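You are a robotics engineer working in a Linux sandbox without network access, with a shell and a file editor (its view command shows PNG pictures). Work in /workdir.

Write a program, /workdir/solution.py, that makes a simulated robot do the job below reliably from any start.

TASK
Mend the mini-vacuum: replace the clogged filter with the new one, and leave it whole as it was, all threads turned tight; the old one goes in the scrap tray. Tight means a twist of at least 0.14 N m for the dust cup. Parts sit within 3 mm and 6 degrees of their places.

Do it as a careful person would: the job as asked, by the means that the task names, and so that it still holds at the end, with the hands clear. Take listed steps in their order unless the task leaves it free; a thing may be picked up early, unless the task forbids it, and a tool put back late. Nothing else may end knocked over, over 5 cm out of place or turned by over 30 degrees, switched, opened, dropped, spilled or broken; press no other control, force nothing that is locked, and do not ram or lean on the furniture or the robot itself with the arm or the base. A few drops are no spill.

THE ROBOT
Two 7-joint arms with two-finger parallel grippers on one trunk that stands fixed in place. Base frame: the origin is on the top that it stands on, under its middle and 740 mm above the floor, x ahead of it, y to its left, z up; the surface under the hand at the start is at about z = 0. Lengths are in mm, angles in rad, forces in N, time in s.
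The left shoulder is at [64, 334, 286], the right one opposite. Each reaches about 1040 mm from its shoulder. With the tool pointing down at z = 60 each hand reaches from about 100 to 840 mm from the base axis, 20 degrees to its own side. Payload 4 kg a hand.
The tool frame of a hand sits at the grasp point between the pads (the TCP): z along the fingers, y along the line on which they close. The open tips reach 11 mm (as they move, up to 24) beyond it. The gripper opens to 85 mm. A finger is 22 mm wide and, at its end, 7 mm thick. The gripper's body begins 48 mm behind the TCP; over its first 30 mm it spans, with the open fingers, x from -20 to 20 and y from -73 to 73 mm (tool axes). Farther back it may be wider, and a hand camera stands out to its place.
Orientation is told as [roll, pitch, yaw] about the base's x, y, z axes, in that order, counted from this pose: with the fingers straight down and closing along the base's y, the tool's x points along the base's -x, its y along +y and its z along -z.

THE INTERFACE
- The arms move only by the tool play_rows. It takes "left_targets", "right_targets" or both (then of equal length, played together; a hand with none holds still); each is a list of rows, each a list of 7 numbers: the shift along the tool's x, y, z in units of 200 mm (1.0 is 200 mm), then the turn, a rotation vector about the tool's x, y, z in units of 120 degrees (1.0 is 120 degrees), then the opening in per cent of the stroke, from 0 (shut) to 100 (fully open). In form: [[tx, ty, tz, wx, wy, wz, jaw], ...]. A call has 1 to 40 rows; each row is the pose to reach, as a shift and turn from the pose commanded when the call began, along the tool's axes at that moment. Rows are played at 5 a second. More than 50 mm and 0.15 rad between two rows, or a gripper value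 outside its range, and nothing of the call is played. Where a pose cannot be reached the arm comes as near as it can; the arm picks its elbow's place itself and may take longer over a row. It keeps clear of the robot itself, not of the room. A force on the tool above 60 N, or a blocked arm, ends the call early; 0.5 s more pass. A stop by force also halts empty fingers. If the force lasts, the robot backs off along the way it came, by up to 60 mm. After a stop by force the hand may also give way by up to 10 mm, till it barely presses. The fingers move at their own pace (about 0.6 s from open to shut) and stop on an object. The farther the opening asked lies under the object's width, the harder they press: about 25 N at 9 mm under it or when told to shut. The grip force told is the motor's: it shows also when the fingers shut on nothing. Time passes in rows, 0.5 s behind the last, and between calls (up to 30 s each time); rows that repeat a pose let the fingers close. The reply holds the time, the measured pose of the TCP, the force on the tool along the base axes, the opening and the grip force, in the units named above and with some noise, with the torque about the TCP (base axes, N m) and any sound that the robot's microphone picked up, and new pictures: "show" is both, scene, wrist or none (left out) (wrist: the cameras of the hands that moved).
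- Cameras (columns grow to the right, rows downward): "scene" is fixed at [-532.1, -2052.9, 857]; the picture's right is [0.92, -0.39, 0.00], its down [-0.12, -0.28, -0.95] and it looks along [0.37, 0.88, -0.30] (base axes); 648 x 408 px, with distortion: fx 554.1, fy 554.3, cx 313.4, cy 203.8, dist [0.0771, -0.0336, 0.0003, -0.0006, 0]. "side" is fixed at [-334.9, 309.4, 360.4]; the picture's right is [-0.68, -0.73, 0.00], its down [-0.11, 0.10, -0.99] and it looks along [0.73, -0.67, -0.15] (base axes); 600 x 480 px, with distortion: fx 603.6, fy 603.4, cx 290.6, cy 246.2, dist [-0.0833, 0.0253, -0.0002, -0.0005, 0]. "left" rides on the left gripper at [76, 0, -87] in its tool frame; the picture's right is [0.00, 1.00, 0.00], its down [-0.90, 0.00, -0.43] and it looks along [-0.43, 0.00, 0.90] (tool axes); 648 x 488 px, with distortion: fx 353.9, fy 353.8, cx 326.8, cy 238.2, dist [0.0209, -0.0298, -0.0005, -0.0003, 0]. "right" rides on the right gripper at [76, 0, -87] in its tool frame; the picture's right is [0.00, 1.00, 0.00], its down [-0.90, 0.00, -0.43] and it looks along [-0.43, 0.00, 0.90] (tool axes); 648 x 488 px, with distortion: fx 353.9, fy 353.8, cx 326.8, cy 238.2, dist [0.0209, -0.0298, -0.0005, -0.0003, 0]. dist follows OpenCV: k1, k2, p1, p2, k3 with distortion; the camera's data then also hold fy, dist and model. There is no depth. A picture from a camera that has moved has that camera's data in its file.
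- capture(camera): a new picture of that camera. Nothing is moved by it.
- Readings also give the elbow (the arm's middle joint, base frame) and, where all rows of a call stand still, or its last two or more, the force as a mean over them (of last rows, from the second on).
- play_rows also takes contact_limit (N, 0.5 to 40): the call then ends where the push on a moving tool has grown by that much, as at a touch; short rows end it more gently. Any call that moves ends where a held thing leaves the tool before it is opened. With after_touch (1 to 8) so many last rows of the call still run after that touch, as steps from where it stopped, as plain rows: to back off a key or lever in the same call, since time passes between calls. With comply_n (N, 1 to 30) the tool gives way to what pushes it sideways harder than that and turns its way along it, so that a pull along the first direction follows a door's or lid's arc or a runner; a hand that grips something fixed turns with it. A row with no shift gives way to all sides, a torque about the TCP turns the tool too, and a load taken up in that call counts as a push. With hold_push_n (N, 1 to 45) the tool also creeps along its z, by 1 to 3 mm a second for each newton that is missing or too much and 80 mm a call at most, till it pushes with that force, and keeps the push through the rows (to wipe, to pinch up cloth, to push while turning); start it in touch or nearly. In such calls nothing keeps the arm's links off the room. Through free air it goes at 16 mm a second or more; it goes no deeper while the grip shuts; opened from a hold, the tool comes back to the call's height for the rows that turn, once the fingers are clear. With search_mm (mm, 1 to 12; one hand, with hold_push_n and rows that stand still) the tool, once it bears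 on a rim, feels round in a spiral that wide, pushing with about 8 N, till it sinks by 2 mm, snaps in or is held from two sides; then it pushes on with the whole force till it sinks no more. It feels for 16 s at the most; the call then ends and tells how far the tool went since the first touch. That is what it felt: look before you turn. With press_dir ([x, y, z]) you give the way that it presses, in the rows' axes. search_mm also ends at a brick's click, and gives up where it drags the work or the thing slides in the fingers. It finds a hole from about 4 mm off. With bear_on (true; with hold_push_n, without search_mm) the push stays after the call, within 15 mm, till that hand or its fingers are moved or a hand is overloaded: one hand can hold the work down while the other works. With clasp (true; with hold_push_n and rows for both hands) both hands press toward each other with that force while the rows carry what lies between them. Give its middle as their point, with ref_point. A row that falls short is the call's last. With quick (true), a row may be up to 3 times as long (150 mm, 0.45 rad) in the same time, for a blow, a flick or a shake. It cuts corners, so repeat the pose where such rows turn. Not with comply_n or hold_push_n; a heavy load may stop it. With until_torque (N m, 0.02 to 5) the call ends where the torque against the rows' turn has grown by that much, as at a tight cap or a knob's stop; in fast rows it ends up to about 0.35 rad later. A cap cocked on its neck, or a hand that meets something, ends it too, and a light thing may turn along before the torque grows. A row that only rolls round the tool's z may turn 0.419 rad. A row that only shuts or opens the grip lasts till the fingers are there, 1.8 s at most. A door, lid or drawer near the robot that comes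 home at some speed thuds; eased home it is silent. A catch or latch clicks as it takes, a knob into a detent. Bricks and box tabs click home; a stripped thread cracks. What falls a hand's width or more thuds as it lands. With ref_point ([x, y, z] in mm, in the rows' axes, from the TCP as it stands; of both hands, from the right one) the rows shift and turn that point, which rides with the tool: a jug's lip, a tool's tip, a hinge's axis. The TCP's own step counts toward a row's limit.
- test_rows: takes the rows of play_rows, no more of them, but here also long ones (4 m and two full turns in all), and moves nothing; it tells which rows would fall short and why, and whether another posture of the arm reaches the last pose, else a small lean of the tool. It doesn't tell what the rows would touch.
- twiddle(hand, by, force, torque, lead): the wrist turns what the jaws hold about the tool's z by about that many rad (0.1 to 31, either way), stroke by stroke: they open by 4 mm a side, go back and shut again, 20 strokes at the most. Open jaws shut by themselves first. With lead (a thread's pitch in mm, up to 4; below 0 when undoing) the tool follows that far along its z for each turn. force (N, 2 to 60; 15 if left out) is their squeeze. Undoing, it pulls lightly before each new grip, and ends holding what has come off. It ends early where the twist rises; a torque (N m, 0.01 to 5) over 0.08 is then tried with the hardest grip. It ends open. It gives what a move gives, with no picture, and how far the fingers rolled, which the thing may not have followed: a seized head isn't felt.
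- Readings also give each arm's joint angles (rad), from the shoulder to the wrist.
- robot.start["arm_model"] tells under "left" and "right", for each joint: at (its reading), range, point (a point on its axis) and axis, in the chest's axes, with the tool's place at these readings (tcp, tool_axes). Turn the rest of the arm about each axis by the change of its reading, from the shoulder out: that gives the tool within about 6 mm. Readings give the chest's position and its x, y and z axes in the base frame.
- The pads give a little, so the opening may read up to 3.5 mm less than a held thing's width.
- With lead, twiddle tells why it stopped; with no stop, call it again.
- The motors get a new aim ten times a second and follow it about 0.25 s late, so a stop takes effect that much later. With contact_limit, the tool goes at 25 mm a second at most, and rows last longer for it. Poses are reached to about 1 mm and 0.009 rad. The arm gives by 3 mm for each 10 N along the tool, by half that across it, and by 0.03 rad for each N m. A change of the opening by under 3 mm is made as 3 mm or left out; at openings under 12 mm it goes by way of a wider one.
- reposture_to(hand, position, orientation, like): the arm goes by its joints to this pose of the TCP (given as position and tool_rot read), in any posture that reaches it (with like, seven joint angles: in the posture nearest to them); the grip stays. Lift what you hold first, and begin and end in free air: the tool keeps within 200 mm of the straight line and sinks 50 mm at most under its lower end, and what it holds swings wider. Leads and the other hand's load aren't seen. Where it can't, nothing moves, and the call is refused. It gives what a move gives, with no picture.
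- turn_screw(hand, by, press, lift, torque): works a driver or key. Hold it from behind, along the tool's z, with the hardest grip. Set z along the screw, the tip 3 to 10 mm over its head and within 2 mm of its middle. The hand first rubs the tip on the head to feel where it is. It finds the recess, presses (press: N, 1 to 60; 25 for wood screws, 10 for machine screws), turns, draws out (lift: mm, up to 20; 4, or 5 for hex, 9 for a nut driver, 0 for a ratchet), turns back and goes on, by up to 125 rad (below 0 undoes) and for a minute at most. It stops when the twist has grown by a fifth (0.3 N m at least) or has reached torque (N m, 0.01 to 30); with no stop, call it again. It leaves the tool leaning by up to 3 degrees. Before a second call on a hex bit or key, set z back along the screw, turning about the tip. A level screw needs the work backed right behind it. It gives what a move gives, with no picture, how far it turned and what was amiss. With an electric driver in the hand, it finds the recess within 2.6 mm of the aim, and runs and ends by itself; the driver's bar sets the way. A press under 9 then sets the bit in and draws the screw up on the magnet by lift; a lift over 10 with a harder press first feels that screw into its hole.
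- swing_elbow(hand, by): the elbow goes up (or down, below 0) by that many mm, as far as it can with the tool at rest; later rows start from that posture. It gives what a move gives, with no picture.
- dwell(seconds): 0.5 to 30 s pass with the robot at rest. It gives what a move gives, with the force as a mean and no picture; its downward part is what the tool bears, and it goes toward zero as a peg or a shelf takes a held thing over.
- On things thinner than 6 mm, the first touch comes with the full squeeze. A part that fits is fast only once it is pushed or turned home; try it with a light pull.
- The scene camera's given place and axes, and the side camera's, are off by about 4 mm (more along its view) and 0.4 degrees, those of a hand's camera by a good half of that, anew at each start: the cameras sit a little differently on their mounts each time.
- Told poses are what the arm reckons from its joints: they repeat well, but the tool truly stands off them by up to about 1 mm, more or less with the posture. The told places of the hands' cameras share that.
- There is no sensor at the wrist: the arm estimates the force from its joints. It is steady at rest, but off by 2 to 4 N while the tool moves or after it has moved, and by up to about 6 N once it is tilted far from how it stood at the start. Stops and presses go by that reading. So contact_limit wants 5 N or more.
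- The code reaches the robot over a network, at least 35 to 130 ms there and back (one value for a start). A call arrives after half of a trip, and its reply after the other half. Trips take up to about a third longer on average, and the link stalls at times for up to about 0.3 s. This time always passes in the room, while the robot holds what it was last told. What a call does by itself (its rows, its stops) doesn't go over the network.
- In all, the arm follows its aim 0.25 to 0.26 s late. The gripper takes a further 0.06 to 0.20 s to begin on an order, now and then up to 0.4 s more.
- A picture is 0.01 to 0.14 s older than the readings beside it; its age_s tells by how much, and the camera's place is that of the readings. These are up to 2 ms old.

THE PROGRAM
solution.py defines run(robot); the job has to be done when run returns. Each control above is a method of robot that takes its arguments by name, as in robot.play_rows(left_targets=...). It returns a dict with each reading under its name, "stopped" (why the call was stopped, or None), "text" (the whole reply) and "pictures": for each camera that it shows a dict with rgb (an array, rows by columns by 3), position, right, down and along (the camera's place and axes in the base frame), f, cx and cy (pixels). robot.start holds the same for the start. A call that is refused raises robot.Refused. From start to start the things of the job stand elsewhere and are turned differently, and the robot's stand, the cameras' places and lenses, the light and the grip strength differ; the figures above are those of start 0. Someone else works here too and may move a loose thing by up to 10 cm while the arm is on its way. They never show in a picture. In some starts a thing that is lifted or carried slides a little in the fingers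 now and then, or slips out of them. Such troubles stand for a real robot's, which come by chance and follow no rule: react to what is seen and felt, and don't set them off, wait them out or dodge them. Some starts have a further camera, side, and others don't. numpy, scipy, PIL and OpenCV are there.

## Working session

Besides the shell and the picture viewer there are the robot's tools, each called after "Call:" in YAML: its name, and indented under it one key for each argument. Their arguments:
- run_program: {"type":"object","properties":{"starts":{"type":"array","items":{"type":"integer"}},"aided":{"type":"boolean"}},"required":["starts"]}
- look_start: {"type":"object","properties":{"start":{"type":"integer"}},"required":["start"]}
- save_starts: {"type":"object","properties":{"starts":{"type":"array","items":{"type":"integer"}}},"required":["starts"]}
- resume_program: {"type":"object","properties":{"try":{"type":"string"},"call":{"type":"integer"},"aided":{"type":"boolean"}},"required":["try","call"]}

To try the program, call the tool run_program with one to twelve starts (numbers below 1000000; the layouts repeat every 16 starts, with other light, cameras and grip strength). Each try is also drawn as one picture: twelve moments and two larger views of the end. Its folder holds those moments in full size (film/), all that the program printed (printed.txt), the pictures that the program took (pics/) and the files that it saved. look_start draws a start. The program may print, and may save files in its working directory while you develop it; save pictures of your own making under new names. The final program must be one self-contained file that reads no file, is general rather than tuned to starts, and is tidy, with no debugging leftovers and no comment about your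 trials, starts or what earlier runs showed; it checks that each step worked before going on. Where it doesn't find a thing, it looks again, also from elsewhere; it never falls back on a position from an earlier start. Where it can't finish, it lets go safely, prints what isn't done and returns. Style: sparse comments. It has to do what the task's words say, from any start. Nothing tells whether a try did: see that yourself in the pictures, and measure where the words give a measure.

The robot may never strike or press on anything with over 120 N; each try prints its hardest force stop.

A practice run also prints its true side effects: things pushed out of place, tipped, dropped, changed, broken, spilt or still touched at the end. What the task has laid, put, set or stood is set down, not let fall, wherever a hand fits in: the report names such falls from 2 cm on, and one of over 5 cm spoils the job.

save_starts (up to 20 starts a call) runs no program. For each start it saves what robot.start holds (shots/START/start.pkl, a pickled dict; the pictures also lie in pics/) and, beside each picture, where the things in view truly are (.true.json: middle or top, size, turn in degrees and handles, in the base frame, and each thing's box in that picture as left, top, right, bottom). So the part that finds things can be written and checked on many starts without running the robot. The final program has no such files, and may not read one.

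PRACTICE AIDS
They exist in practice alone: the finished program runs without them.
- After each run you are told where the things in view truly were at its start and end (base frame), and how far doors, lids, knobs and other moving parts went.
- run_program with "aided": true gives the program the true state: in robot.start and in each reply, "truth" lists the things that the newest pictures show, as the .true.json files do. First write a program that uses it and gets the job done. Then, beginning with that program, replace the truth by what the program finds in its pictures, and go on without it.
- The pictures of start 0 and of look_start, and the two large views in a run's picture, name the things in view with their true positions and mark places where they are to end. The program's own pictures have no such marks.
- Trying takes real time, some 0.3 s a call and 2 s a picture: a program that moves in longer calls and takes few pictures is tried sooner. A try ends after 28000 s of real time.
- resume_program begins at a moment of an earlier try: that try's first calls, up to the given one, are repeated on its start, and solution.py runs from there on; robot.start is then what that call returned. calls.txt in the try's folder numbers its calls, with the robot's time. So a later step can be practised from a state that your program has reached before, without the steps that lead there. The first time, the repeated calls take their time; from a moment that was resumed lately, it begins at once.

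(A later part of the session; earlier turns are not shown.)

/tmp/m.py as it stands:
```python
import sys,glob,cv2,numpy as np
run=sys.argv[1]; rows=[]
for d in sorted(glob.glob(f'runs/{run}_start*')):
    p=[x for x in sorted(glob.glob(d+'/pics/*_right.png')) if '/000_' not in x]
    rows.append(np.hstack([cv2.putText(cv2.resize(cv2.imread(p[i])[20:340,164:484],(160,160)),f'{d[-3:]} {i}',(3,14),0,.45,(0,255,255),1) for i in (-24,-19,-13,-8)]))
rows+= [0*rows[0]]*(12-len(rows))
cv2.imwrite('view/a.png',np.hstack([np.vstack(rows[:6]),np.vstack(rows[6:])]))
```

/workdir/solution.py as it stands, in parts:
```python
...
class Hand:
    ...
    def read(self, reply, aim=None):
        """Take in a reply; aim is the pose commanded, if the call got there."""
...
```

Call:
run_program:
  starts: [677,678,679,680,681,682,683,684,685,686,687,688]

```text
start 677: the program ran to its end; ended at 488 s after 239 calls; force stops 0; side effects: none; picture: runs/064_start677/film.png
truly, at the start (base frame, mm): vacuum motor unit middle [280.0, -200.0, 69.0], turned -90.0 degrees; new filter middle [165.0, -236.0, 30.0], turned -57.0 degrees; dust cup middle [280.0, -200.0, 168.0], turned -90.0 degrees; crevice nozzle middle [280.0, -200.0, 227.0], turned -90.0 degrees; scrap top [377.0, -364.0, 4.0], turned -87.0 degrees; mophead leaflet middle [389.0, -660.0, 133.0], turned -90.0 degrees; scrap tray middle [377.0, -364.0, 15.0], turned -87.0 degrees; vacuum leaflet middle [599.0, -290.0, 133.0], turned -90.0 degrees; blue spray head middle [360.0, 9.0, 56.0], turned -90.0 degrees; green spray head middle [435.0, 9.0, 56.0], turned -90.0 degrees; yellow spray head middle [285.0, 9.0, 56.0], turned -90.0 degrees; swivel post middle [170.0, -450.0, 28.0], turned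 0.0 degrees; peg board middle [360.0, 5.0, 26.0], turned -90.0 degrees
truly, at the end (base frame, mm): vacuum motor unit middle [280.0, -201.0, 69.0], turned -89.0 degrees; new filter middle [280.0, -200.0, 140.0], turned -115.0 degrees; dust cup middle [280.0, -201.0, 168.0], turned -85.0 degrees; crevice nozzle middle [280.0, -201.0, 227.0], turned -85.0 degrees; clogged filter middle [377.0, -364.0, 34.0], turned -85.0 degrees; scrap top [377.0, -364.0, 4.0], turned -87.0 degrees; yellow spray head middle [285.0, 9.0, 56.0], turned -90.0 degrees; sprayer leaflet middle [619.0, 250.0, 133.0], turned -90.0 degrees; dosing cup middle [205.0, -5.0, 28.0], turned -90.0 degrees; blue spray head middle [360.0, 9.0, 56.0], turned -90.0 degrees; green spray head middle [435.0, 9.0, 56.0], turned -90.0 degrees; green screw collar middle [205.0, 70.0, 18.0], turned -90.0 degrees; peg board middle [360.0, 5.0, 26.0], turned -90.0 degrees
Trying again: the foam sleeve slipped out of the fingers.
Done: the new filter is in, the dust cup is tight and the old filter is in the scrap tray.

start 678: the program ran to its end; ended at 461 s after 248 calls; force stops 0; side effects: none; picture: runs/064_start678/film.png
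truly, at the start (base frame, mm): vacuum motor unit middle [330.0, -200.0, 69.0], turned -90.0 degrees; new filter middle [188.0, -392.0, 30.0], turned 53.0 degrees; dust cup middle [330.0, -200.0, 168.0], turned -90.0 degrees; crevice nozzle middle [330.0, -200.0, 227.0], turned -90.0 degrees; scrap top [330.0, -357.0, 4.0], turned -95.0 degrees; blue spray head middle [410.0, 9.0, 56.0], turned -90.0 degrees; yellow spray head middle [335.0, 9.0, 56.0], turned -90.0 degrees; green spray head middle [485.0, 9.0, 56.0], turned -90.0 degrees; mophead leaflet middle [439.0, -660.0, 133.0], turned -90.0 degrees; scrap tray middle [330.0, -357.0, 15.0], turned -95.0 degrees; swivel post middle [220.0, -450.0, 28.0], turned 0.0 degrees; dosing cup middle [255.0, -5.0, 28.0], turned -90.0 degrees; peg board middle [410.0, 5.0, 26.0], turned -90.0 degrees; light switch rocker middle [785.0, -650.0, 453.0], turned to 7.0 degrees (shut -7.0, open 7.0)
truly, at the end (base frame, mm): vacuum motor unit middle [331.0, -200.0, 69.0], turned -92.0 degrees; new filter middle [331.0, -200.0, 140.0], turned 159.0 degrees; dust cup middle [331.0, -200.0, 168.0], turned -91.0 degrees; crevice nozzle middle [331.0, -200.0, 227.0], turned -91.0 degrees; clogged filter middle [330.0, -357.0, 34.0], turned -144.0 degrees; scrap top [330.0, -358.0, 4.0], turned -95.0 degrees; yellow spray head middle [335.0, 9.0, 56.0], turned -90.0 degrees; sprayer leaflet middle [669.0, 250.0, 133.0], turned -90.0 degrees; dosing cup middle [255.0, -5.0, 28.0], turned -90.0 degrees; blue spray head middle [410.0, 9.0, 56.0], turned -90.0 degrees; green spray head middle [485.0, 9.0, 56.0], turned -90.0 degrees; scrap tray middle [330.0, -358.0, 15.0], turned -95.0 degrees; green screw collar middle [255.0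, 70.0, 18.0], turned -90.0 degrees; peg board middle [410.0, 5.0, 26.0], turned -90.0 degrees
truly, parts that move: light switch rocker turns from -7 (shut) to 7 (open) degrees: 7 at the start, 7 to 7 on the way, 7 at the end
Trying again: the foam sleeve is not where it was.
Done: the new filter is in, the dust cup is tight and the old filter is in the scrap tray.

start 679: the program ran to its end; ended at 521 s after 257 calls; force stops 0; side effects: none; picture: runs/064_start679/film.png
truly, at the start (base frame, mm): vacuum motor unit middle [280.0, -300.0, 69.0], turned -90.0 degrees; new filter middle [140.0, -341.0, 30.0], turned -48.0 degrees; dust cup middle [280.0, -300.0, 168.0], turned -90.0 degrees; crevice nozzle middle [280.0, -300.0, 227.0], turned -90.0 degrees; scrap top [269.0, -428.0, 4.0], turned 15.0 degrees; green spray head middle [435.0, -91.0, 56.0], turned -90.0 degrees; blue spray head middle [360.0, -91.0, 56.0], turned -90.0 degrees; vacuum leaflet middle [610.0, -313.0, 133.0], turned -90.0 degrees; yellow spray head middle [285.0, -91.0, 56.0], turned -90.0 degrees; scrap tray middle [269.0, -428.0, 15.0], turned 15.0 degrees; sprayer leaflet middle [619.0, 150.0, 133.0], turned -90.0 degrees; peg board middle [360.0, -95.0, 26.0], turned -90.0 degrees; mophead leaflet middle [389.0, -760.0, 133.0], turned -90.0 degrees; swivel post middle [170.0, -550.0, 28.0], turned 0.0 degrees; light switch rocker middle [735.0, -750.0, 453.0], turned to 7.0 degrees (shut -7.0, open 7.0); green screw collar middle [205.0, -30.0, 18.0], turned -90.0 degrees
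truly, at the end (base frame, mm): vacuum motor unit middle [280.0, -299.0, 69.0], turned -90.0 degrees; new filter middle [280.0, -300.0, 140.0], turned -25.0 degrees; dust cup middle [280.0, -299.0, 168.0], turned 117.0 degrees; crevice nozzle middle [281.0, -299.0, 227.0], turned 117.0 degrees; clogged filter middle [270.0, -428.0, 34.0], turned -149.0 degrees; scrap top [269.0, -428.0, 4.0], turned 15.0 degrees; yellow spray head middle [285.0, -91.0, 56.0], turned -90.0 degrees; sprayer leaflet middle [619.0, 150.0, 133.0], turned -90.0 degrees; blue spray head middle [360.0, -91.0, 56.0], turned -90.0 degrees; dosing cup middle [205.0, -105.0, 28.0], turned -90.0 degrees; green spray head middle [435.0, -91.0, 56.0], turned -90.0 degrees; scrap tray middle [269.0, -428.0, 15.0], turned 15.0 degrees; green screw collar middle [205.0, -30.0, 18.0], turned -90.0 degrees; peg board middle [360.0, -95.0, 26.0], turned -90.0 degrees; yellow bottle middle [450.0, 360.0, 61.0], turned -90.0 degrees
truly, parts that move: light switch rocker turns from -7 (shut) to 7 (open) degrees: 7 at the start, 7 to 7 on the way, 7 at the end
Trying again: the dust cup slipped out of the fingers.
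Done: the new filter is in, the dust cup is tight and the old filter is in the scrap tray.

start 680: the program ran to its end; ended at 409 s after 229 calls; force stops 0; side effects: none; picture: runs/064_start680/film.png
truly, at the start (base frame, mm): vacuum motor unit middle [230.0, -200.0, 69.0], turned -90.0 degrees; new filter middle [335.0, -217.0, 30.0], turned 131.0 degrees; dust cup middle [230.0, -200.0, 168.0], turned -90.0 degrees; crevice nozzle middle [230.0, -200.0, 227.0], turned -90.0 degrees; scrap top [249.0, -347.0, 4.0], turned -158.0 degrees; green spray head middle [385.0, 9.0, 56.0], turned -90.0 degrees; blue spray head middle [310.0, 9.0, 56.0], turned -90.0 degrees; yellow spray head middle [235.0, 9.0, 56.0], turned -90.0 degrees; mophead leaflet middle [339.0, -660.0, 133.0], turned -90.0 degrees; light switch rocker middle [685.0, -650.0, 453.0], turned to 7.0 degrees (shut -7.0, open 7.0); vacuum leaflet middle [561.0, -213.0, 133.0], turned -90.0 degrees; scrap tray middle [249.0, -347.0, 15.0], turned -158.0 degrees; peg board middle [310.0, 5.0, 26.0], turned -90.0 degrees
truly, at the end (base frame, mm): vacuum motor unit middle [229.0, -200.0, 69.0], turned -92.0 degrees; new filter middle [230.0, -200.0, 140.0], turned 155.0 degrees; dust cup middle [229.0, -200.0, 168.0], turned -92.0 degrees; crevice nozzle middle [229.0, -200.0, 227.0], turned -92.0 degrees; clogged filter middle [250.0, -345.0, 34.0], turned -102.0 degrees; scrap top [249.0, -347.0, 4.0], turned -158.0 degrees; sprayer leaflet middle [569.0, 250.0, 133.0], turned -90.0 degrees; yellow spray head middle [235.0, 9.0, 56.0], turned -90.0 degrees; dosing cup middle [155.0, -5.0, 28.0], turned -90.0 degrees; blue spray head middle [310.0, 9.0, 56.0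], turned -90.0 degrees; scrap tray middle [249.0, -347.0, 15.0], turned -158.0 degrees; green spray head middle [385.0, 9.0, 56.0], turned -90.0 degrees; green screw collar middle [155.0, 70.0, 18.0], turned -90.0 degrees; peg board middle [310.0, 5.0, 26.0], turned -90.0 degrees
truly, parts that move: light switch rocker turns from -7 (shut) to 7 (open) degrees: 7 at the start, 7 to 7 on the way, 7 at the end
Done: the new filter is in, the dust cup is tight and the old filter is in the scrap tray.

start 681: the program ran to its end; ended at 429 s after 233 calls; force stops 0; side effects: none; picture: runs/064_start681/film.png
truly, at the start (base frame, mm): vacuum motor unit middle [230.0, -200.0, 69.0], turned -90.0 degrees; new filter middle [309.0, -181.0, 30.0], turned -3.0 degrees; dust cup middle [230.0, -200.0, 168.0], turned -90.0 degrees; crevice nozzle middle [230.0, -200.0, 227.0], turned -90.0 degrees; scrap top [278.0, -351.0, 4.0], turned -124.0 degrees; green spray head middle [385.0, 9.0, 56.0], turned -90.0 degrees; light switch rocker middle [685.0, -650.0, 453.0], turned to 7.0 degrees (shut -7.0, open 7.0); blue spray head middle [310.0, 9.0, 56.0], turned -90.0 degrees; vacuum leaflet middle [546.0, -222.0, 133.0], turned -91.0 degrees; yellow spray head middle [235.0, 9.0, 56.0], turned -90.0 degrees; mophead leaflet middle [339.0, -660.0, 133.0], turned -90.0 degrees; peg board middle [310.0, 5.0, 26.0], turned -90.0 degrees; sprayer leaflet middle [569.0, 250.0, 133.0], turned -90.0 degrees; scrap tray middle [278.0, -351.0, 15.0], turned -124.0 degrees
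truly, at the end (base frame, mm): vacuum motor unit middle [231.0, -200.0, 69.0], turned -90.0 degrees; new filter middle [230.0, -200.0, 140.0], turned -22.0 degrees; dust cup middle [231.0, -200.0, 168.0], turned -96.0 degrees; crevice nozzle middle [231.0, -200.0, 227.0], turned -96.0 degrees; clogged filter middle [281.0, -349.0, 34.0], turned -138.0 degrees; scrap top [278.0, -351.0, 4.0], turned -124.0 degrees; sprayer leaflet middle [569.0, 250.0, 133.0], turned -90.0 degrees; yellow spray head middle [235.0, 9.0, 56.0], turned -90.0 degrees; dosing cup middle [155.0, -5.0, 28.0], turned -90.0 degrees; blue spray head middle [310.0, 9.0, 56.0], turned -90.0 degrees; scrap tray middle [278.0, -351.0, 15.0], turned -124.0 degrees; green spray head middle [385.0, 9.0, 56.0], turned -90.0 degrees; green screw collar middle [155.0, 70.0, 18.0], turned -90.0 degrees; peg board middle [310.0, 5.0, 26.0], turned -90.0 degrees; swivel post middle [120.0, -450.0, 28.0], turned 0.0 degrees
truly, parts that move: light switch rocker turns from -7 (shut) to 7 (open) degrees: 7 at the start, 7 to 7 on the way, 7 at the end
Done: the new filter is in, the dust cup is tight and the old filter is in the scrap tray.

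start 682: the program ran to its end; ended at 467 s after 247 calls; force stops 0; side effects: none; picture: runs/064_start682/film.png
truly, at the start (base frame, mm): vacuum motor unit middle [330.0, -300.0, 69.0], turned -90.0 degrees; new filter middle [332.0, -404.0, 30.0], turned 163.0 degrees; dust cup middle [330.0, -300.0, 168.0], turned -90.0 degrees; crevice nozzle middle [330.0, -300.0, 227.0], turned -90.0 degrees; scrap top [184.0, -433.0, 4.0], turned -106.0 degrees; green spray head middle [485.0, -91.0, 56.0], turned -90.0 degrees; blue spray head middle [410.0, -91.0, 56.0], turned -90.0 degrees; yellow spray head middle [335.0, -91.0, 56.0], turned -90.0 degrees; mophead leaflet middle [439.0, -760.0, 133.0], turned -90.0 degrees; peg board middle [410.0, -95.0, 26.0], turned -90.0 degrees; swivel post middle [220.0, -550.0, 28.0], turned 0.0 degrees; dosing cup middle [255.0, -105.0, 28.0], turned -90.0 degrees; vacuum leaflet middle [649.0, -312.0, 133.0], turned -96.0 degrees; scrap tray middle [184.0, -433.0, 15.0], turned -106.0 degrees; sprayer leaflet middle [669.0, 150.0, 133.0], turned -90.0 degrees
truly, at the end (base frame, mm): vacuum motor unit middle [330.0, -299.0, 69.0], turned -93.0 degrees; new filter middle [330.0, -299.0, 140.0], turned -147.0 degrees; dust cup middle [330.0, -299.0, 168.0], turned -92.0 degrees; crevice nozzle middle [330.0, -299.0, 227.0], turned -92.0 degrees; clogged filter middle [185.0, -433.0, 34.0], turned -132.0 degrees; scrap top [184.0, -433.0, 4.0], turned -106.0 degrees; yellow spray head middle [335.0, -91.0, 56.0], turned -90.0 degrees; blue spray head middle [410.0, -91.0, 56.0], turned -90.0 degrees; dosing cup middle [255.0, -105.0, 28.0], turned -90.0 degrees; sprayer leaflet middle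 [669.0, 150.0, 133.0], turned -90.0 degrees; green spray head middle [485.0, -91.0, 56.0], turned -90.0 degrees; green screw collar middle [255.0, -30.0, 18.0], turned -90.0 degrees; peg board middle [410.0, -95.0, 26.0], turned -90.0 degrees; yellow bottle middle [500.0, 360.0, 61.0], turned -90.0 degrees; scrap tray middle [184.0, -433.0, 15.0], turned -106.0 degrees; green bottle middle [420.0, 360.0, 61.0], turned -90.0 degrees
Trying again: the mesh shroud is not where it was.
Done: the new filter is in, the dust cup is tight and the old filter is in the scrap tray.

start 683: the program ran to its end; ended at 422 s after 230 calls; force stops 0; side effects: none; picture: runs/064_start683/film.png
truly, at the start (base frame, mm): vacuum motor unit middle [330.0, -250.0, 69.0], turned -90.0 degrees; new filter middle [172.0, -246.0, 30.0], turned 139.0 degrees; dust cup middle [330.0, -250.0, 168.0], turned -90.0 degrees; crevice nozzle middle [330.0, -250.0, 227.0], turned -90.0 degrees; scrap top [283.0, -381.0, 4.0], turned -100.0 degrees; yellow spray head middle [335.0, -41.0, 56.0], turned -90.0 degrees; blue spray head middle [410.0, -41.0, 56.0], turned -90.0 degrees; green spray head middle [485.0, -41.0, 56.0], turned -90.0 degrees; dosing cup middle [255.0, -55.0, 28.0], turned -90.0 degrees; peg board middle [410.0, -45.0, 26.0], turned -90.0 degrees; green screw collar middle [255.0, 20.0, 18.0], turned -90.0 degrees; yellow screw collar middle [255.0, 90.0, 18.0], turned -90.0 degrees; mophead leaflet middle [439.0, -710.0, 133.0], turned -90.0 degrees; swivel post middle [220.0, -500.0, 28.0], turned 0.0 degrees; vacuum leaflet middle [641.0, -251.0, 133.0], turned -93.0 degrees; blue screw collar middle [255.0, 160.0, 18.0], turned -90.0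 degrees
truly, at the end (base frame, mm): vacuum motor unit middle [329.0, -250.0, 69.0], turned -90.0 degrees; new filter middle [329.0, -250.0, 140.0], turned 115.0 degrees; dust cup middle [329.0, -250.0, 168.0], turned -89.0 degrees; crevice nozzle middle [329.0, -250.0, 227.0], turned -89.0 degrees; clogged filter middle [283.0, -381.0, 34.0], turned -117.0 degrees; scrap top [283.0, -381.0, 4.0], turned -100.0 degrees; yellow spray head middle [335.0, -41.0, 56.0], turned -90.0 degrees; sprayer leaflet middle [669.0, 200.0, 133.0], turned -90.0 degrees; blue spray head middle [410.0, -41.0, 56.0], turned -90.0 degrees; dosing cup middle [255.0, -55.0, 28.0], turned -90.0 degrees; scrap tray middle [283.0, -381.0, 15.0], turned -100.0 degrees; green spray head middle [485.0, -41.0, 56.0], turned -90.0 degrees; green screw collar middle [255.0, 20.0, 18.0], turned -90.0 degrees; peg board middle [410.0, -45.0, 26.0], turned -90.0 degrees; yellow bottle middle [500.0, 410.0, 61.0], turned -90.0 degrees
Done: the new filter is in, the dust cup is tight and the old filter is in the scrap tray.

start 684: the program ran to its end; ended at 427 s after 235 calls; force stops 0; side effects: none; picture: runs/064_start684/film.png
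truly, at the start (base frame, mm): vacuum motor unit middle [330.0, -200.0, 69.0], turned -90.0 degrees; new filter middle [189.0, -360.0, 30.0], turned -156.0 degrees; dust cup middle [330.0, -200.0, 168.0], turned -90.0 degrees; crevice nozzle middle [330.0, -200.0, 227.0], turned -90.0 degrees; scrap top [299.0, -335.0, 4.0], turned -98.0 degrees; green spray head middle [485.0, 9.0, 56.0], turned -90.0 degrees; blue spray head middle [410.0, 9.0, 56.0], turned -90.0 degrees; yellow spray head middle [335.0, 9.0, 56.0], turned -90.0 degrees; peg board middle [410.0, 5.0, 26.0], turned -90.0 degrees; mophead leaflet middle [439.0, -660.0, 133.0], turned -90.0 degrees; vacuum leaflet middle [654.0, -199.0, 133.0], turned -87.0 degrees; dosing cup middle [255.0, -5.0, 28.0], turned -90.0 degrees; green screw collar middle [255.0, 70.0, 18.0], turned -90.0 degrees; swivel post middle [220.0, -450.0, 28.0], turned 0.0 degrees; yellow screw collar middle [255.0, 140.0, 18.0], turned -90.0 degrees; sprayer leaflet middle [669.0, 250.0, 133.0], turned -90.0 degrees
truly, at the end (base frame, mm): vacuum motor unit middle [329.0, -200.0, 69.0], turned -93.0 degrees; new filter middle [329.0, -200.0, 140.0], turned -123.0 degrees; dust cup middle [329.0, -200.0, 168.0], turned -92.0 degrees; crevice nozzle middle [329.0, -200.0, 227.0], turned -92.0 degrees; clogged filter middle [314.0, -334.0, 34.0], turned -120.0 degrees; scrap top [299.0, -335.0, 4.0], turned -98.0 degrees; yellow spray head middle [335.0, 9.0, 56.0], turned -90.0 degrees; sprayer leaflet middle [669.0, 250.0, 133.0], turned -90.0 degrees; dosing cup middle [255.0, -5.0, 28.0], turned -90.0 degrees; blue spray head middle [410.0, 9.0, 56.0], turned -90.0 degrees; scrap tray middle [299.0, -335.0, 15.0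], turned -98.0 degrees; green spray head middle [485.0, 9.0, 56.0], turned -90.0 degrees; green screw collar middle [255.0, 70.0, 18.0], turned -90.0 degrees; peg board middle [410.0, 5.0, 26.0], turned -90.0 degrees
Trying again: the foam sleeve slipped out of the fingers.
Done: the new filter is in, the dust cup is tight and the old filter is in the scrap tray.

start 685: the program ran to its end; ended at 504 s after 265 calls; force stops 0; side effects: none; picture: runs/064_start685/film.png
truly, at the start (base frame, mm): vacuum motor unit middle [280.0, -250.0, 69.0], turned -90.0 degrees; new filter middle [340.0, -195.0, 30.0], turned -22.0 degrees; dust cup middle [280.0, -250.0, 168.0], turned -90.0 degrees; crevice nozzle middle [280.0, -250.0, 227.0], turned -90.0 degrees; scrap top [411.0, -343.0, 4.0], turned -88.0 degrees; blue spray head middle [360.0, -41.0, 56.0], turned -90.0 degrees; green spray head middle [435.0, -41.0, 56.0], turned -90.0 degrees; yellow spray head middle [285.0, -41.0, 56.0], turned -90.0 degrees; swivel post middle [170.0, -500.0, 28.0], turned 0.0 degrees; peg board middle [360.0, -45.0, 26.0], turned -90.0 degrees; mophead leaflet middle [389.0, -710.0, 133.0], turned -90.0 degrees; scrap tray middle [411.0, -343.0, 15.0], turned -88.0 degrees; dosing cup middle [205.0, -55.0, 28.0], turned -90.0 degrees
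truly, at the end (base frame, mm): vacuum motor unit middle [279.0, -250.0, 69.0], turned -75.0 degrees; new filter middle [279.0, -250.0, 140.0], turned -9.0 degrees; dust cup middle [279.0, -250.0, 168.0], turned 97.0 degrees; crevice nozzle middle [279.0, -250.0, 227.0], turned 97.0 degrees; clogged filter middle [410.0, -342.0, 34.0], turned -75.0 degrees; scrap top [411.0, -343.0, 4.0], turned -88.0 degrees; yellow spray head middle [285.0, -41.0, 56.0], turned -90.0 degrees; sprayer leaflet middle [619.0, 200.0, 133.0], turned -90.0 degrees; blue spray head middle [360.0, -41.0, 56.0], turned -90.0 degrees; dosing cup middle [205.0, -55.0, 28.0], turned -90.0 degrees; green spray head middle [435.0, -41.0, 56.0], turned -90.0 degrees; green screw collar middle [205.0, 20.0, 18.0], turned -90.0 degrees; peg board middle [360.0, -45.0, 26.0], turned -90.0 degrees; scrap tray middle [411.0, -343.0, 15.0], turned -88.0 degrees
Trying again: the dust cup slipped out of the fingers.
Done: the new filter is in, the dust cup is tight and the old filter is in the scrap tray.

start 686: the program ran to its end; ended at 397 s after 225 calls; force stops 0; side effects: none; picture: runs/064_start686/film.png
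truly, at the start (base frame, mm): vacuum motor unit middle [230.0, -200.0, 69.0], turned -90.0 degrees; new filter middle [102.0, -176.0, 30.0], turned -139.0 degrees; dust cup middle [230.0, -200.0, 168.0], turned -90.0 degrees; crevice nozzle middle [230.0, -200.0, 227.0], turned -90.0 degrees; scrap top [255.0, -326.0, 4.0], turned 166.0 degrees; green spray head middle [385.0, 9.0, 56.0], turned -90.0 degrees; blue spray head middle [310.0, 9.0, 56.0], turned -90.0 degrees; vacuum leaflet middle [559.0, -306.0, 133.0], turned -93.0 degrees; light switch rocker middle [685.0, -650.0, 453.0], turned to 7.0 degrees (shut -7.0, open 7.0); yellow spray head middle [235.0, 9.0, 56.0], turned -90.0 degrees; mophead leaflet middle [339.0, -660.0, 133.0], turned -90.0 degrees; scrap tray middle [255.0, -326.0, 15.0], turned 166.0 degrees; peg board middle [310.0, 5.0, 26.0], turned -90.0 degrees
truly, at the end (base frame, mm): vacuum motor unit middle [230.0, -200.0, 69.0], turned -90.0 degrees; dust cup middle [230.0, -200.0, 168.0], turned -91.0 degrees; crevice nozzle middle [230.0, -200.0, 227.0], turned -91.0 degrees; clogged filter middle [256.0, -325.0, 34.0], turned -77.0 degrees; scrap top [255.0, -326.0, 4.0], turned 166.0 degrees; sprayer leaflet middle [569.0, 250.0, 133.0], turned -90.0 degrees; yellow spray head middle [235.0, 9.0, 56.0], turned -90.0 degrees; dosing cup middle [155.0, -5.0, 28.0], turned -90.0 degrees; blue spray head middle [310.0, 9.0, 56.0], turned -90.0 degrees; scrap tray middle [255.0, -326.0, 15.0], turned 166.0 degrees; green spray head middle [385.0, 9.0, 56.0], turned -90.0 degrees; green screw collar middle [155.0, 70.0, 18.0], turned -90.0 degrees; peg board middle [310.0, 5.0, 26.0], turned -90.0 degrees; swivel post middle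 [120.0, -450.0, 28.0], turned 0.0 degrees
truly, parts that move: light switch rocker turns from -7 (shut) to 7 (open) degrees: 7 at the start, 7 to 7 on the way, 7 at the end
Done: the new filter is in, the dust cup is tight and the old filter is in the scrap tray.

start 687: the program ran to its end; ended at 454 s after 250 calls; force stops 0; side effects: none; picture: runs/064_start687/film.png
truly, at the start (base frame, mm): vacuum motor unit middle [280.0, -200.0, 69.0], turned -90.0 degrees; new filter middle [159.0, -286.0, 30.0], turned 150.0 degrees; dust cup middle [280.0, -200.0, 168.0], turned -90.0 degrees; crevice nozzle middle [280.0, -200.0, 227.0], turned -90.0 degrees; scrap top [376.0, -353.0, 4.0], turned -67.0 degrees; green spray head middle [435.0, 9.0, 56.0], turned -90.0 degrees; blue spray head middle [360.0, 9.0, 56.0], turned -90.0 degrees; yellow spray head middle [285.0, 9.0, 56.0], turned -90.0 degrees; mophead leaflet middle [389.0, -660.0, 133.0], turned -90.0 degrees; vacuum leaflet middle [608.0, -228.0, 133.0], turned -90.0 degrees; scrap tray middle [376.0, -353.0, 15.0], turned -67.0 degrees; peg board middle [360.0, 5.0, 26.0], turned -90.0 degrees; light switch rocker middle [735.0, -650.0, 453.0], turned to 7.0 degrees (shut -7.0, open 7.0); swivel post middle [170.0, -450.0, 28.0], turned 0.0 degrees; sprayer leaflet middle [619.0, 250.0, 133.0], turned -90.0 degrees; dosing cup middle [205.0, -5.0, 28.0], turned -90.0 degrees
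truly, at the end (base frame, mm): vacuum motor unit middle [279.0, -200.0, 69.0], turned -90.0 degrees; new filter middle [280.0, -200.0, 140.0], turned -168.0 degrees; dust cup middle [279.0, -200.0, 168.0], turned -90.0 degrees; crevice nozzle middle [279.0, -200.0, 227.0], turned -90.0 degrees; clogged filter middle [375.0, -353.0, 34.0], turned -120.0 degrees; scrap top [376.0, -353.0, 4.0], turned -67.0 degrees; yellow spray head middle [285.0, 9.0, 56.0], turned -90.0 degrees; sprayer leaflet middle [619.0, 250.0, 133.0], turned -90.0 degrees; dosing cup middle [205.0, -5.0, 28.0], turned -90.0 degrees; blue spray head middle [360.0, 9.0, 56.0], turned -90.0 degrees; green spray head middle [435.0, 9.0, 56.0], turned -90.0 degrees; green screw collar middle [205.0, 70.0, 18.0], turned -90.0 degrees; peg board middle [360.0, 5.0, 26.0], turned -90.0 degrees; scrap tray middle [376.0, -353.0, 15.0], turned -67.0 degrees
truly, parts that move: light switch rocker turns from -7 (shut) to 7 (open) degrees: 7 at the start, 7 to 7 on the way, 7 at the end
Trying again: the foam sleeve is not where it was.
Done: the new filter is in, the dust cup is tight and the old filter is in the scrap tray.

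start 688: the program ran to its end; ended at 430 s after 229 calls; force stops 0; side effects: none; picture: runs/064_start688/film.png
truly, at the start (base frame, mm): vacuum motor unit middle [230.0, -200.0, 69.0], turned -90.0 degrees; new filter middle [144.0, -363.0, 30.0], turned -21.0 degrees; dust cup middle [230.0, -200.0, 168.0], turned -90.0 degrees; crevice nozzle middle [230.0, -200.0, 227.0], turned -90.0 degrees; scrap top [274.0, -344.0, 4.0], turned -104.0 degrees; light switch rocker middle [685.0, -650.0, 453.0], turned to 7.0 degrees (shut -7.0, open 7.0); mophead leaflet middle [339.0, -660.0, 133.0], turned -90.0 degrees; green spray head middle [385.0, 9.0, 56.0], turned -90.0 degrees; blue spray head middle [310.0, 9.0, 56.0], turned -90.0 degrees; vacuum leaflet middle [563.0, -239.0, 133.0], turned -90.0 degrees; yellow spray head middle [235.0, 9.0, 56.0], turned -90.0 degrees; scrap tray middle [274.0, -344.0, 15.0], turned -104.0 degrees; peg board middle [310.0, 5.0, 26.0], turned -90.0 degrees
truly, at the end (base frame, mm): vacuum motor unit middle [229.0, -200.0, 69.0], turned -90.0 degrees; new filter middle [229.0, -200.0, 140.0], turned 31.0 degrees; dust cup middle [229.0, -200.0, 168.0], turned -91.0 degrees; crevice nozzle middle [229.0, -200.0, 227.0], turned -91.0 degrees; clogged filter middle [275.0, -345.0, 34.0], turned -138.0 degrees; scrap top [274.0, -344.0, 4.0], turned -104.0 degrees; sprayer leaflet middle [569.0, 250.0, 133.0], turned -90.0 degrees; yellow spray head middle [235.0, 9.0, 56.0], turned -90.0 degrees; dosing cup middle [155.0, -5.0, 28.0], turned -90.0 degrees; blue spray head middle [310.0, 9.0, 56.0], turned -90.0 degrees; scrap tray middle [274.0, -344.0, 15.0], turned -104.0 degrees; green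 spray head middle [385.0, 9.0, 56.0], turned -90.0 degrees; green screw collar middle [155.0, 70.0, 18.0], turned -90.0 degrees; peg board middle [310.0, 5.0, 26.0], turned -90.0 degrees; swivel post middle [120.0, -450.0, 28.0], turned 0.0 degrees
truly, parts that move: light switch rocker turns from -7 (shut) to 7 (open) degrees: 7 at the start, 7 to 7 on the way, 7 at the end
Done: the new filter is in, the dust cup is tight and the old filter is in the scrap tray.
```

```bash
cd /workdir; python3 /tmp/m.py 064; grep -n -B9 -A14 "slipped" runs/062_start663/log.txt | cut -c1-210 | head -40; grep -l "dust cup slipped" runs/*/printed.txt runs/*/log.txt 2>/dev/null | grep -v "04[678]_\|06[01]_\|039\|05[012]_" | sed 's/runs.//; s/\/.*//' | sort -u | awk -F'start' '{printf "%s(L%d) ", $0, $2%16}'
```

```text
34-36 t64 R  grip<grasp p[280.3 -300.5 203.1] r[0.00 -0.00 0.63] F[-1.7 -0.3 0.3] o55.4 ff33.7 q7 -2.6
35-37 t73 R  twist<unscrew p[280.5 -300.4 206.5] r[0.00 0.00 -0.30] F[0.3 0.6 -4.2] o55.4 ff33.5 q7 2.7
36-38 t74 R  grip<twist p[280.5 -300.4 206.5] r[0.00 0.00 -0.30] F[0.1 0.3 -4.0] o68.4 ff0.0 q7 2.7
37-39 t82 R  twist<unscrew p[280.3 -299.9 206.1] r[0.00 -0.00 0.57] F[-1.1 1.4 -1.4] o68.4 ff0.1 q7 -2.7
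38-40 t83 R  grip<twist p[280.6 -300.1 206.3] r[0.00 -0.00 0.57] F[-0.8 1.0 -0.4] o56.2 ff34.0 q7 -2.7
39-41 t91 R  twist<unscrew p[280.5 -300.7 209.4] r[0.00 0.00 -0.76] F[-1.0 1.9 -0.7] o56.2 ff33.6 q7 2.2
40-   twist 590 -> 590
41-42 t93 R  comes_free<unscrew p[280.2 -300.3 224.9] r[0.00 0.00 -0.76] F[-1.1 -0.9 -3.3] o56.2 ff33.4 q7 2.2
42-43 t94 R  rise<unscrew p[279.7 -300.6 259.7] r[0.00 0.00 -0.76] F[-1.1 -0.4 -2.6] o39.6 ff0.1 q7 2.2 stopped in row 4 (right hand): the held thing left the tool
43:Trying again: the dust cup slipped out of the fingers.
44-44 t95 R  grip<recover p[279.7 -300.7 259.5] r[0.00 0.00 -0.76] F[-0.7 0.0 -2.7] o74.5 ff0.0 q7 2.2
45-45 t96 R  rise<recover p[279.6 -300.9 287.8] r[0.00 0.00 -0.76] F[0.6 0.9 -1.5] o74.9 ff0.1 q7 2.2
46-46 t97 L  grip<release_motor p[284.5 -295.3 103.9] r[0.00 1.36 0.87] F[1.9 0.5 0.3] o85.3 ff0.0 q7 -0.6
47-47 t99 L  release_motor<unscrew p[309.5 -264.8 156.6] r[0.01 1.36 0.87] F[-0.3 0.8 1.0] o85.3 ff0.0 q7 -0.7
48-49 t105 L  travel<release_motor p[531.8 190.4 438.4] r[0.03 1.36 2.81] F[1.9 -2.2 0.5] o85.3 ff0.1 q7 -0.3
49-51 t107 R  travel<overview p[220.2 -246.2 380.2] r[-0.00 -0.00 -0.74] F[0.8 0.2 -1.4] o85.3 ff0.0 q7 1.9
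50-52 PIC#9 overview<rounds 
51-54 t110 R  travel<overview p[334.7 -241.5 380.3] r[0.00 -0.00 -2.31] F[-1.9 -1.2 0.2] o85.3 ff0.1 q7 0.5
52-55 PIC#10 overview<rounds 
53-57 t114 R  travel<overview p[339.1 -354.4 379.8] r[-0.00 -0.00 2.40] F[-0.3 1.0 -0.1] o85.3 ff0.1 q7 -0.6
54-58 PIC#11 overview<rounds 
55-60 t117 R  travel<overview p[225.8 -359.3 379.7] r[-0.00 0.00 0.83] F[-0.7 0.4 -3.6] o85.3 ff0.1 q7 -2.0
56-61 PIC#12 overview<rounds 
57-   search 39015 0.84 268.8 -429.3 0.0 | 0.97 0.25 0.00
024_start12(L12) 036_start2(L2) 040_start244(L4) 049_start507(L11) 053_start546(L2) 054_start557(L13) 055_start608(L0) 056_start614(L6) 057_start631(L7) 058_start637(L13) 062_start663(L7) 064_start679(L7) 064_start685(L13) 
```

View /workdir/view/a.png

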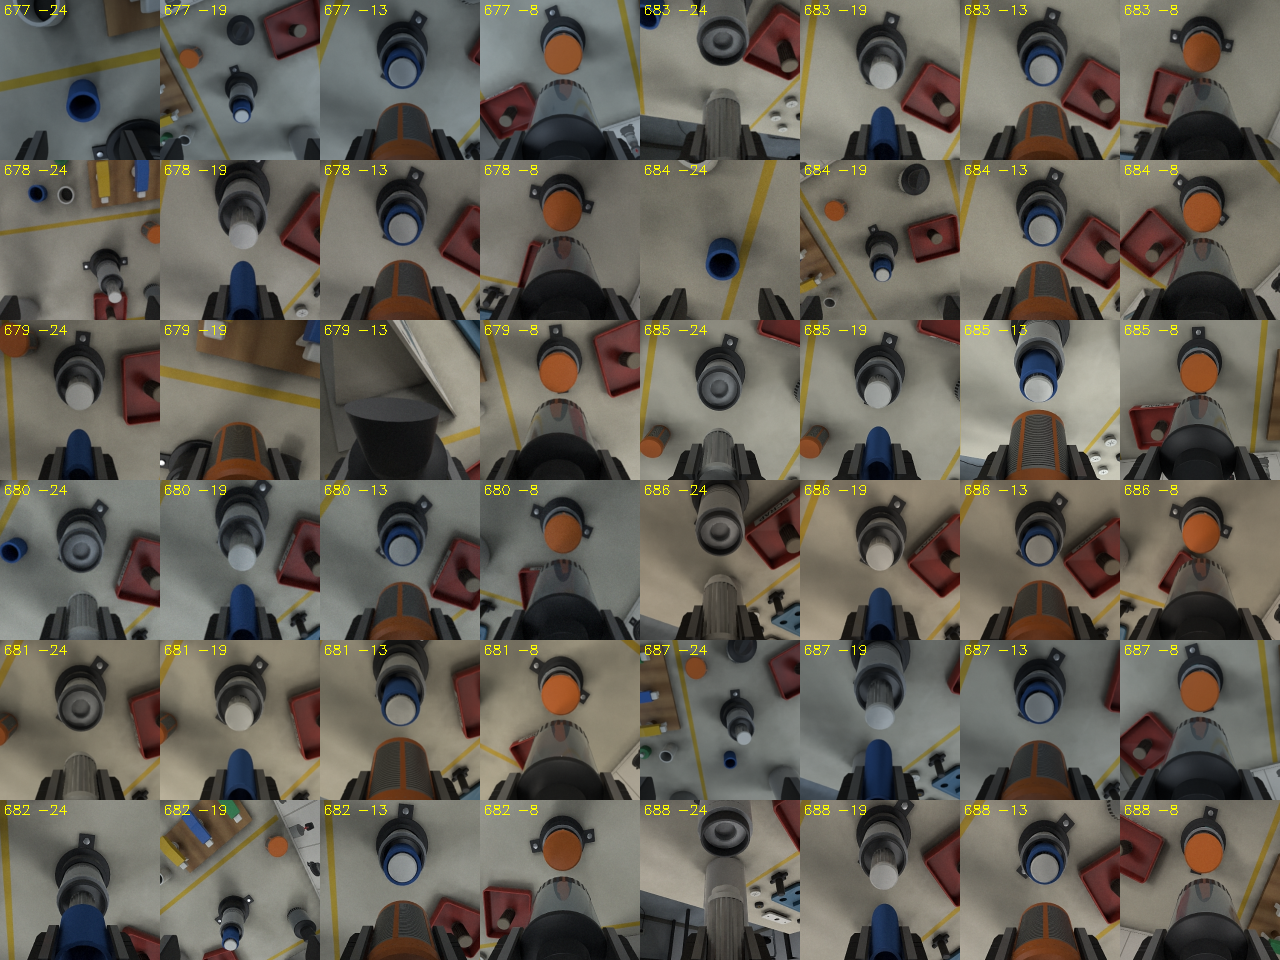

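```bash
cd /workdir && python3 - <<'E'
import glob,cv2,numpy as np
p=[x for x in sorted(glob.glob('runs/064_start679/pics/*_right.png')) if '/000_' not in x]
ims=[cv2.putText(cv2.resize(cv2.imread(x),(216,163)),str(i-len(p)),(3,14),0,.5,(0,255,255),1) for i,x in list(enumerate(p))[-24:]]
cv2.imwrite('view/a.png',np.vstack([np.hstack(ims[i:i+6]) for i in range(0,24,6)]))
E
cmp solution.py runs/064_start688/solution.py && echo same; awk 'length>120' solution.py | wc -l; grep -n "print(" solution.py; python3 - <<'E'
import ast,re,collections
s=open('/workdir/solution.py').read(); t=ast.parse(s)
names={n.name for n in ast.walk(t) if isinstance(n,(ast.FunctionDef,ast.ClassDef))}|{x.id for n in t.body if isinstance(n,ast.Assign) for tg in n.targets for x in ast.walk(tg) if isinstance(x,ast.Name)}
c=collections.Counter(re.findall(r'\w+',s)); print('unused:',[n for n in names if c[n]<2])
E
for s in 653 654 655 656 657 658 659 660 661 662 663 664; do grep -h "twiddle" runs/062_start$s/log.txt | grep -c "rose to the torque"; done | tr '\n' ' '
```

```text
same
0
1604:        print(f"Trying again: {trouble}.")
1779:        print("Done: the new filter is in, the dust cup is tight and the old filter is in the scrap tray.")
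1781:        print(f"Stopped, because {trouble}.")
1782:        print(f"Not done: {'; '.join(job.undone()) or 'the last check'}.")
unused: []
1 1 1 1 1 1 1 1 1 1 1 1 
```

View /workdir/view/a.png

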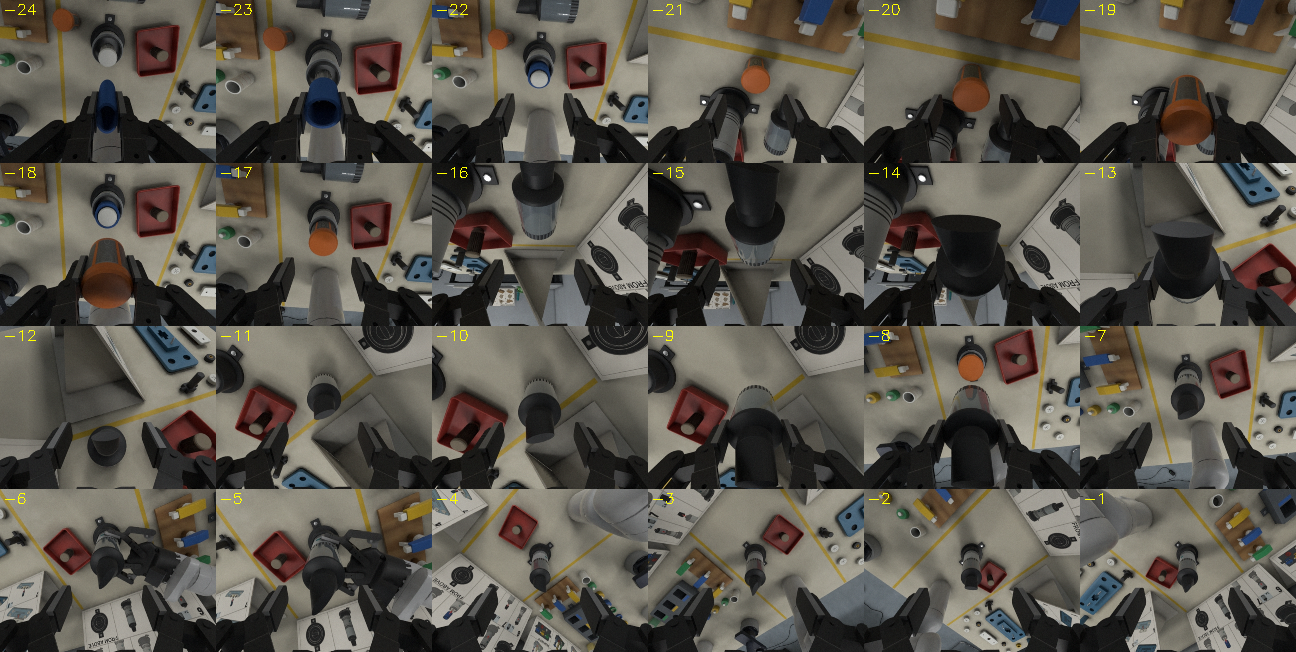

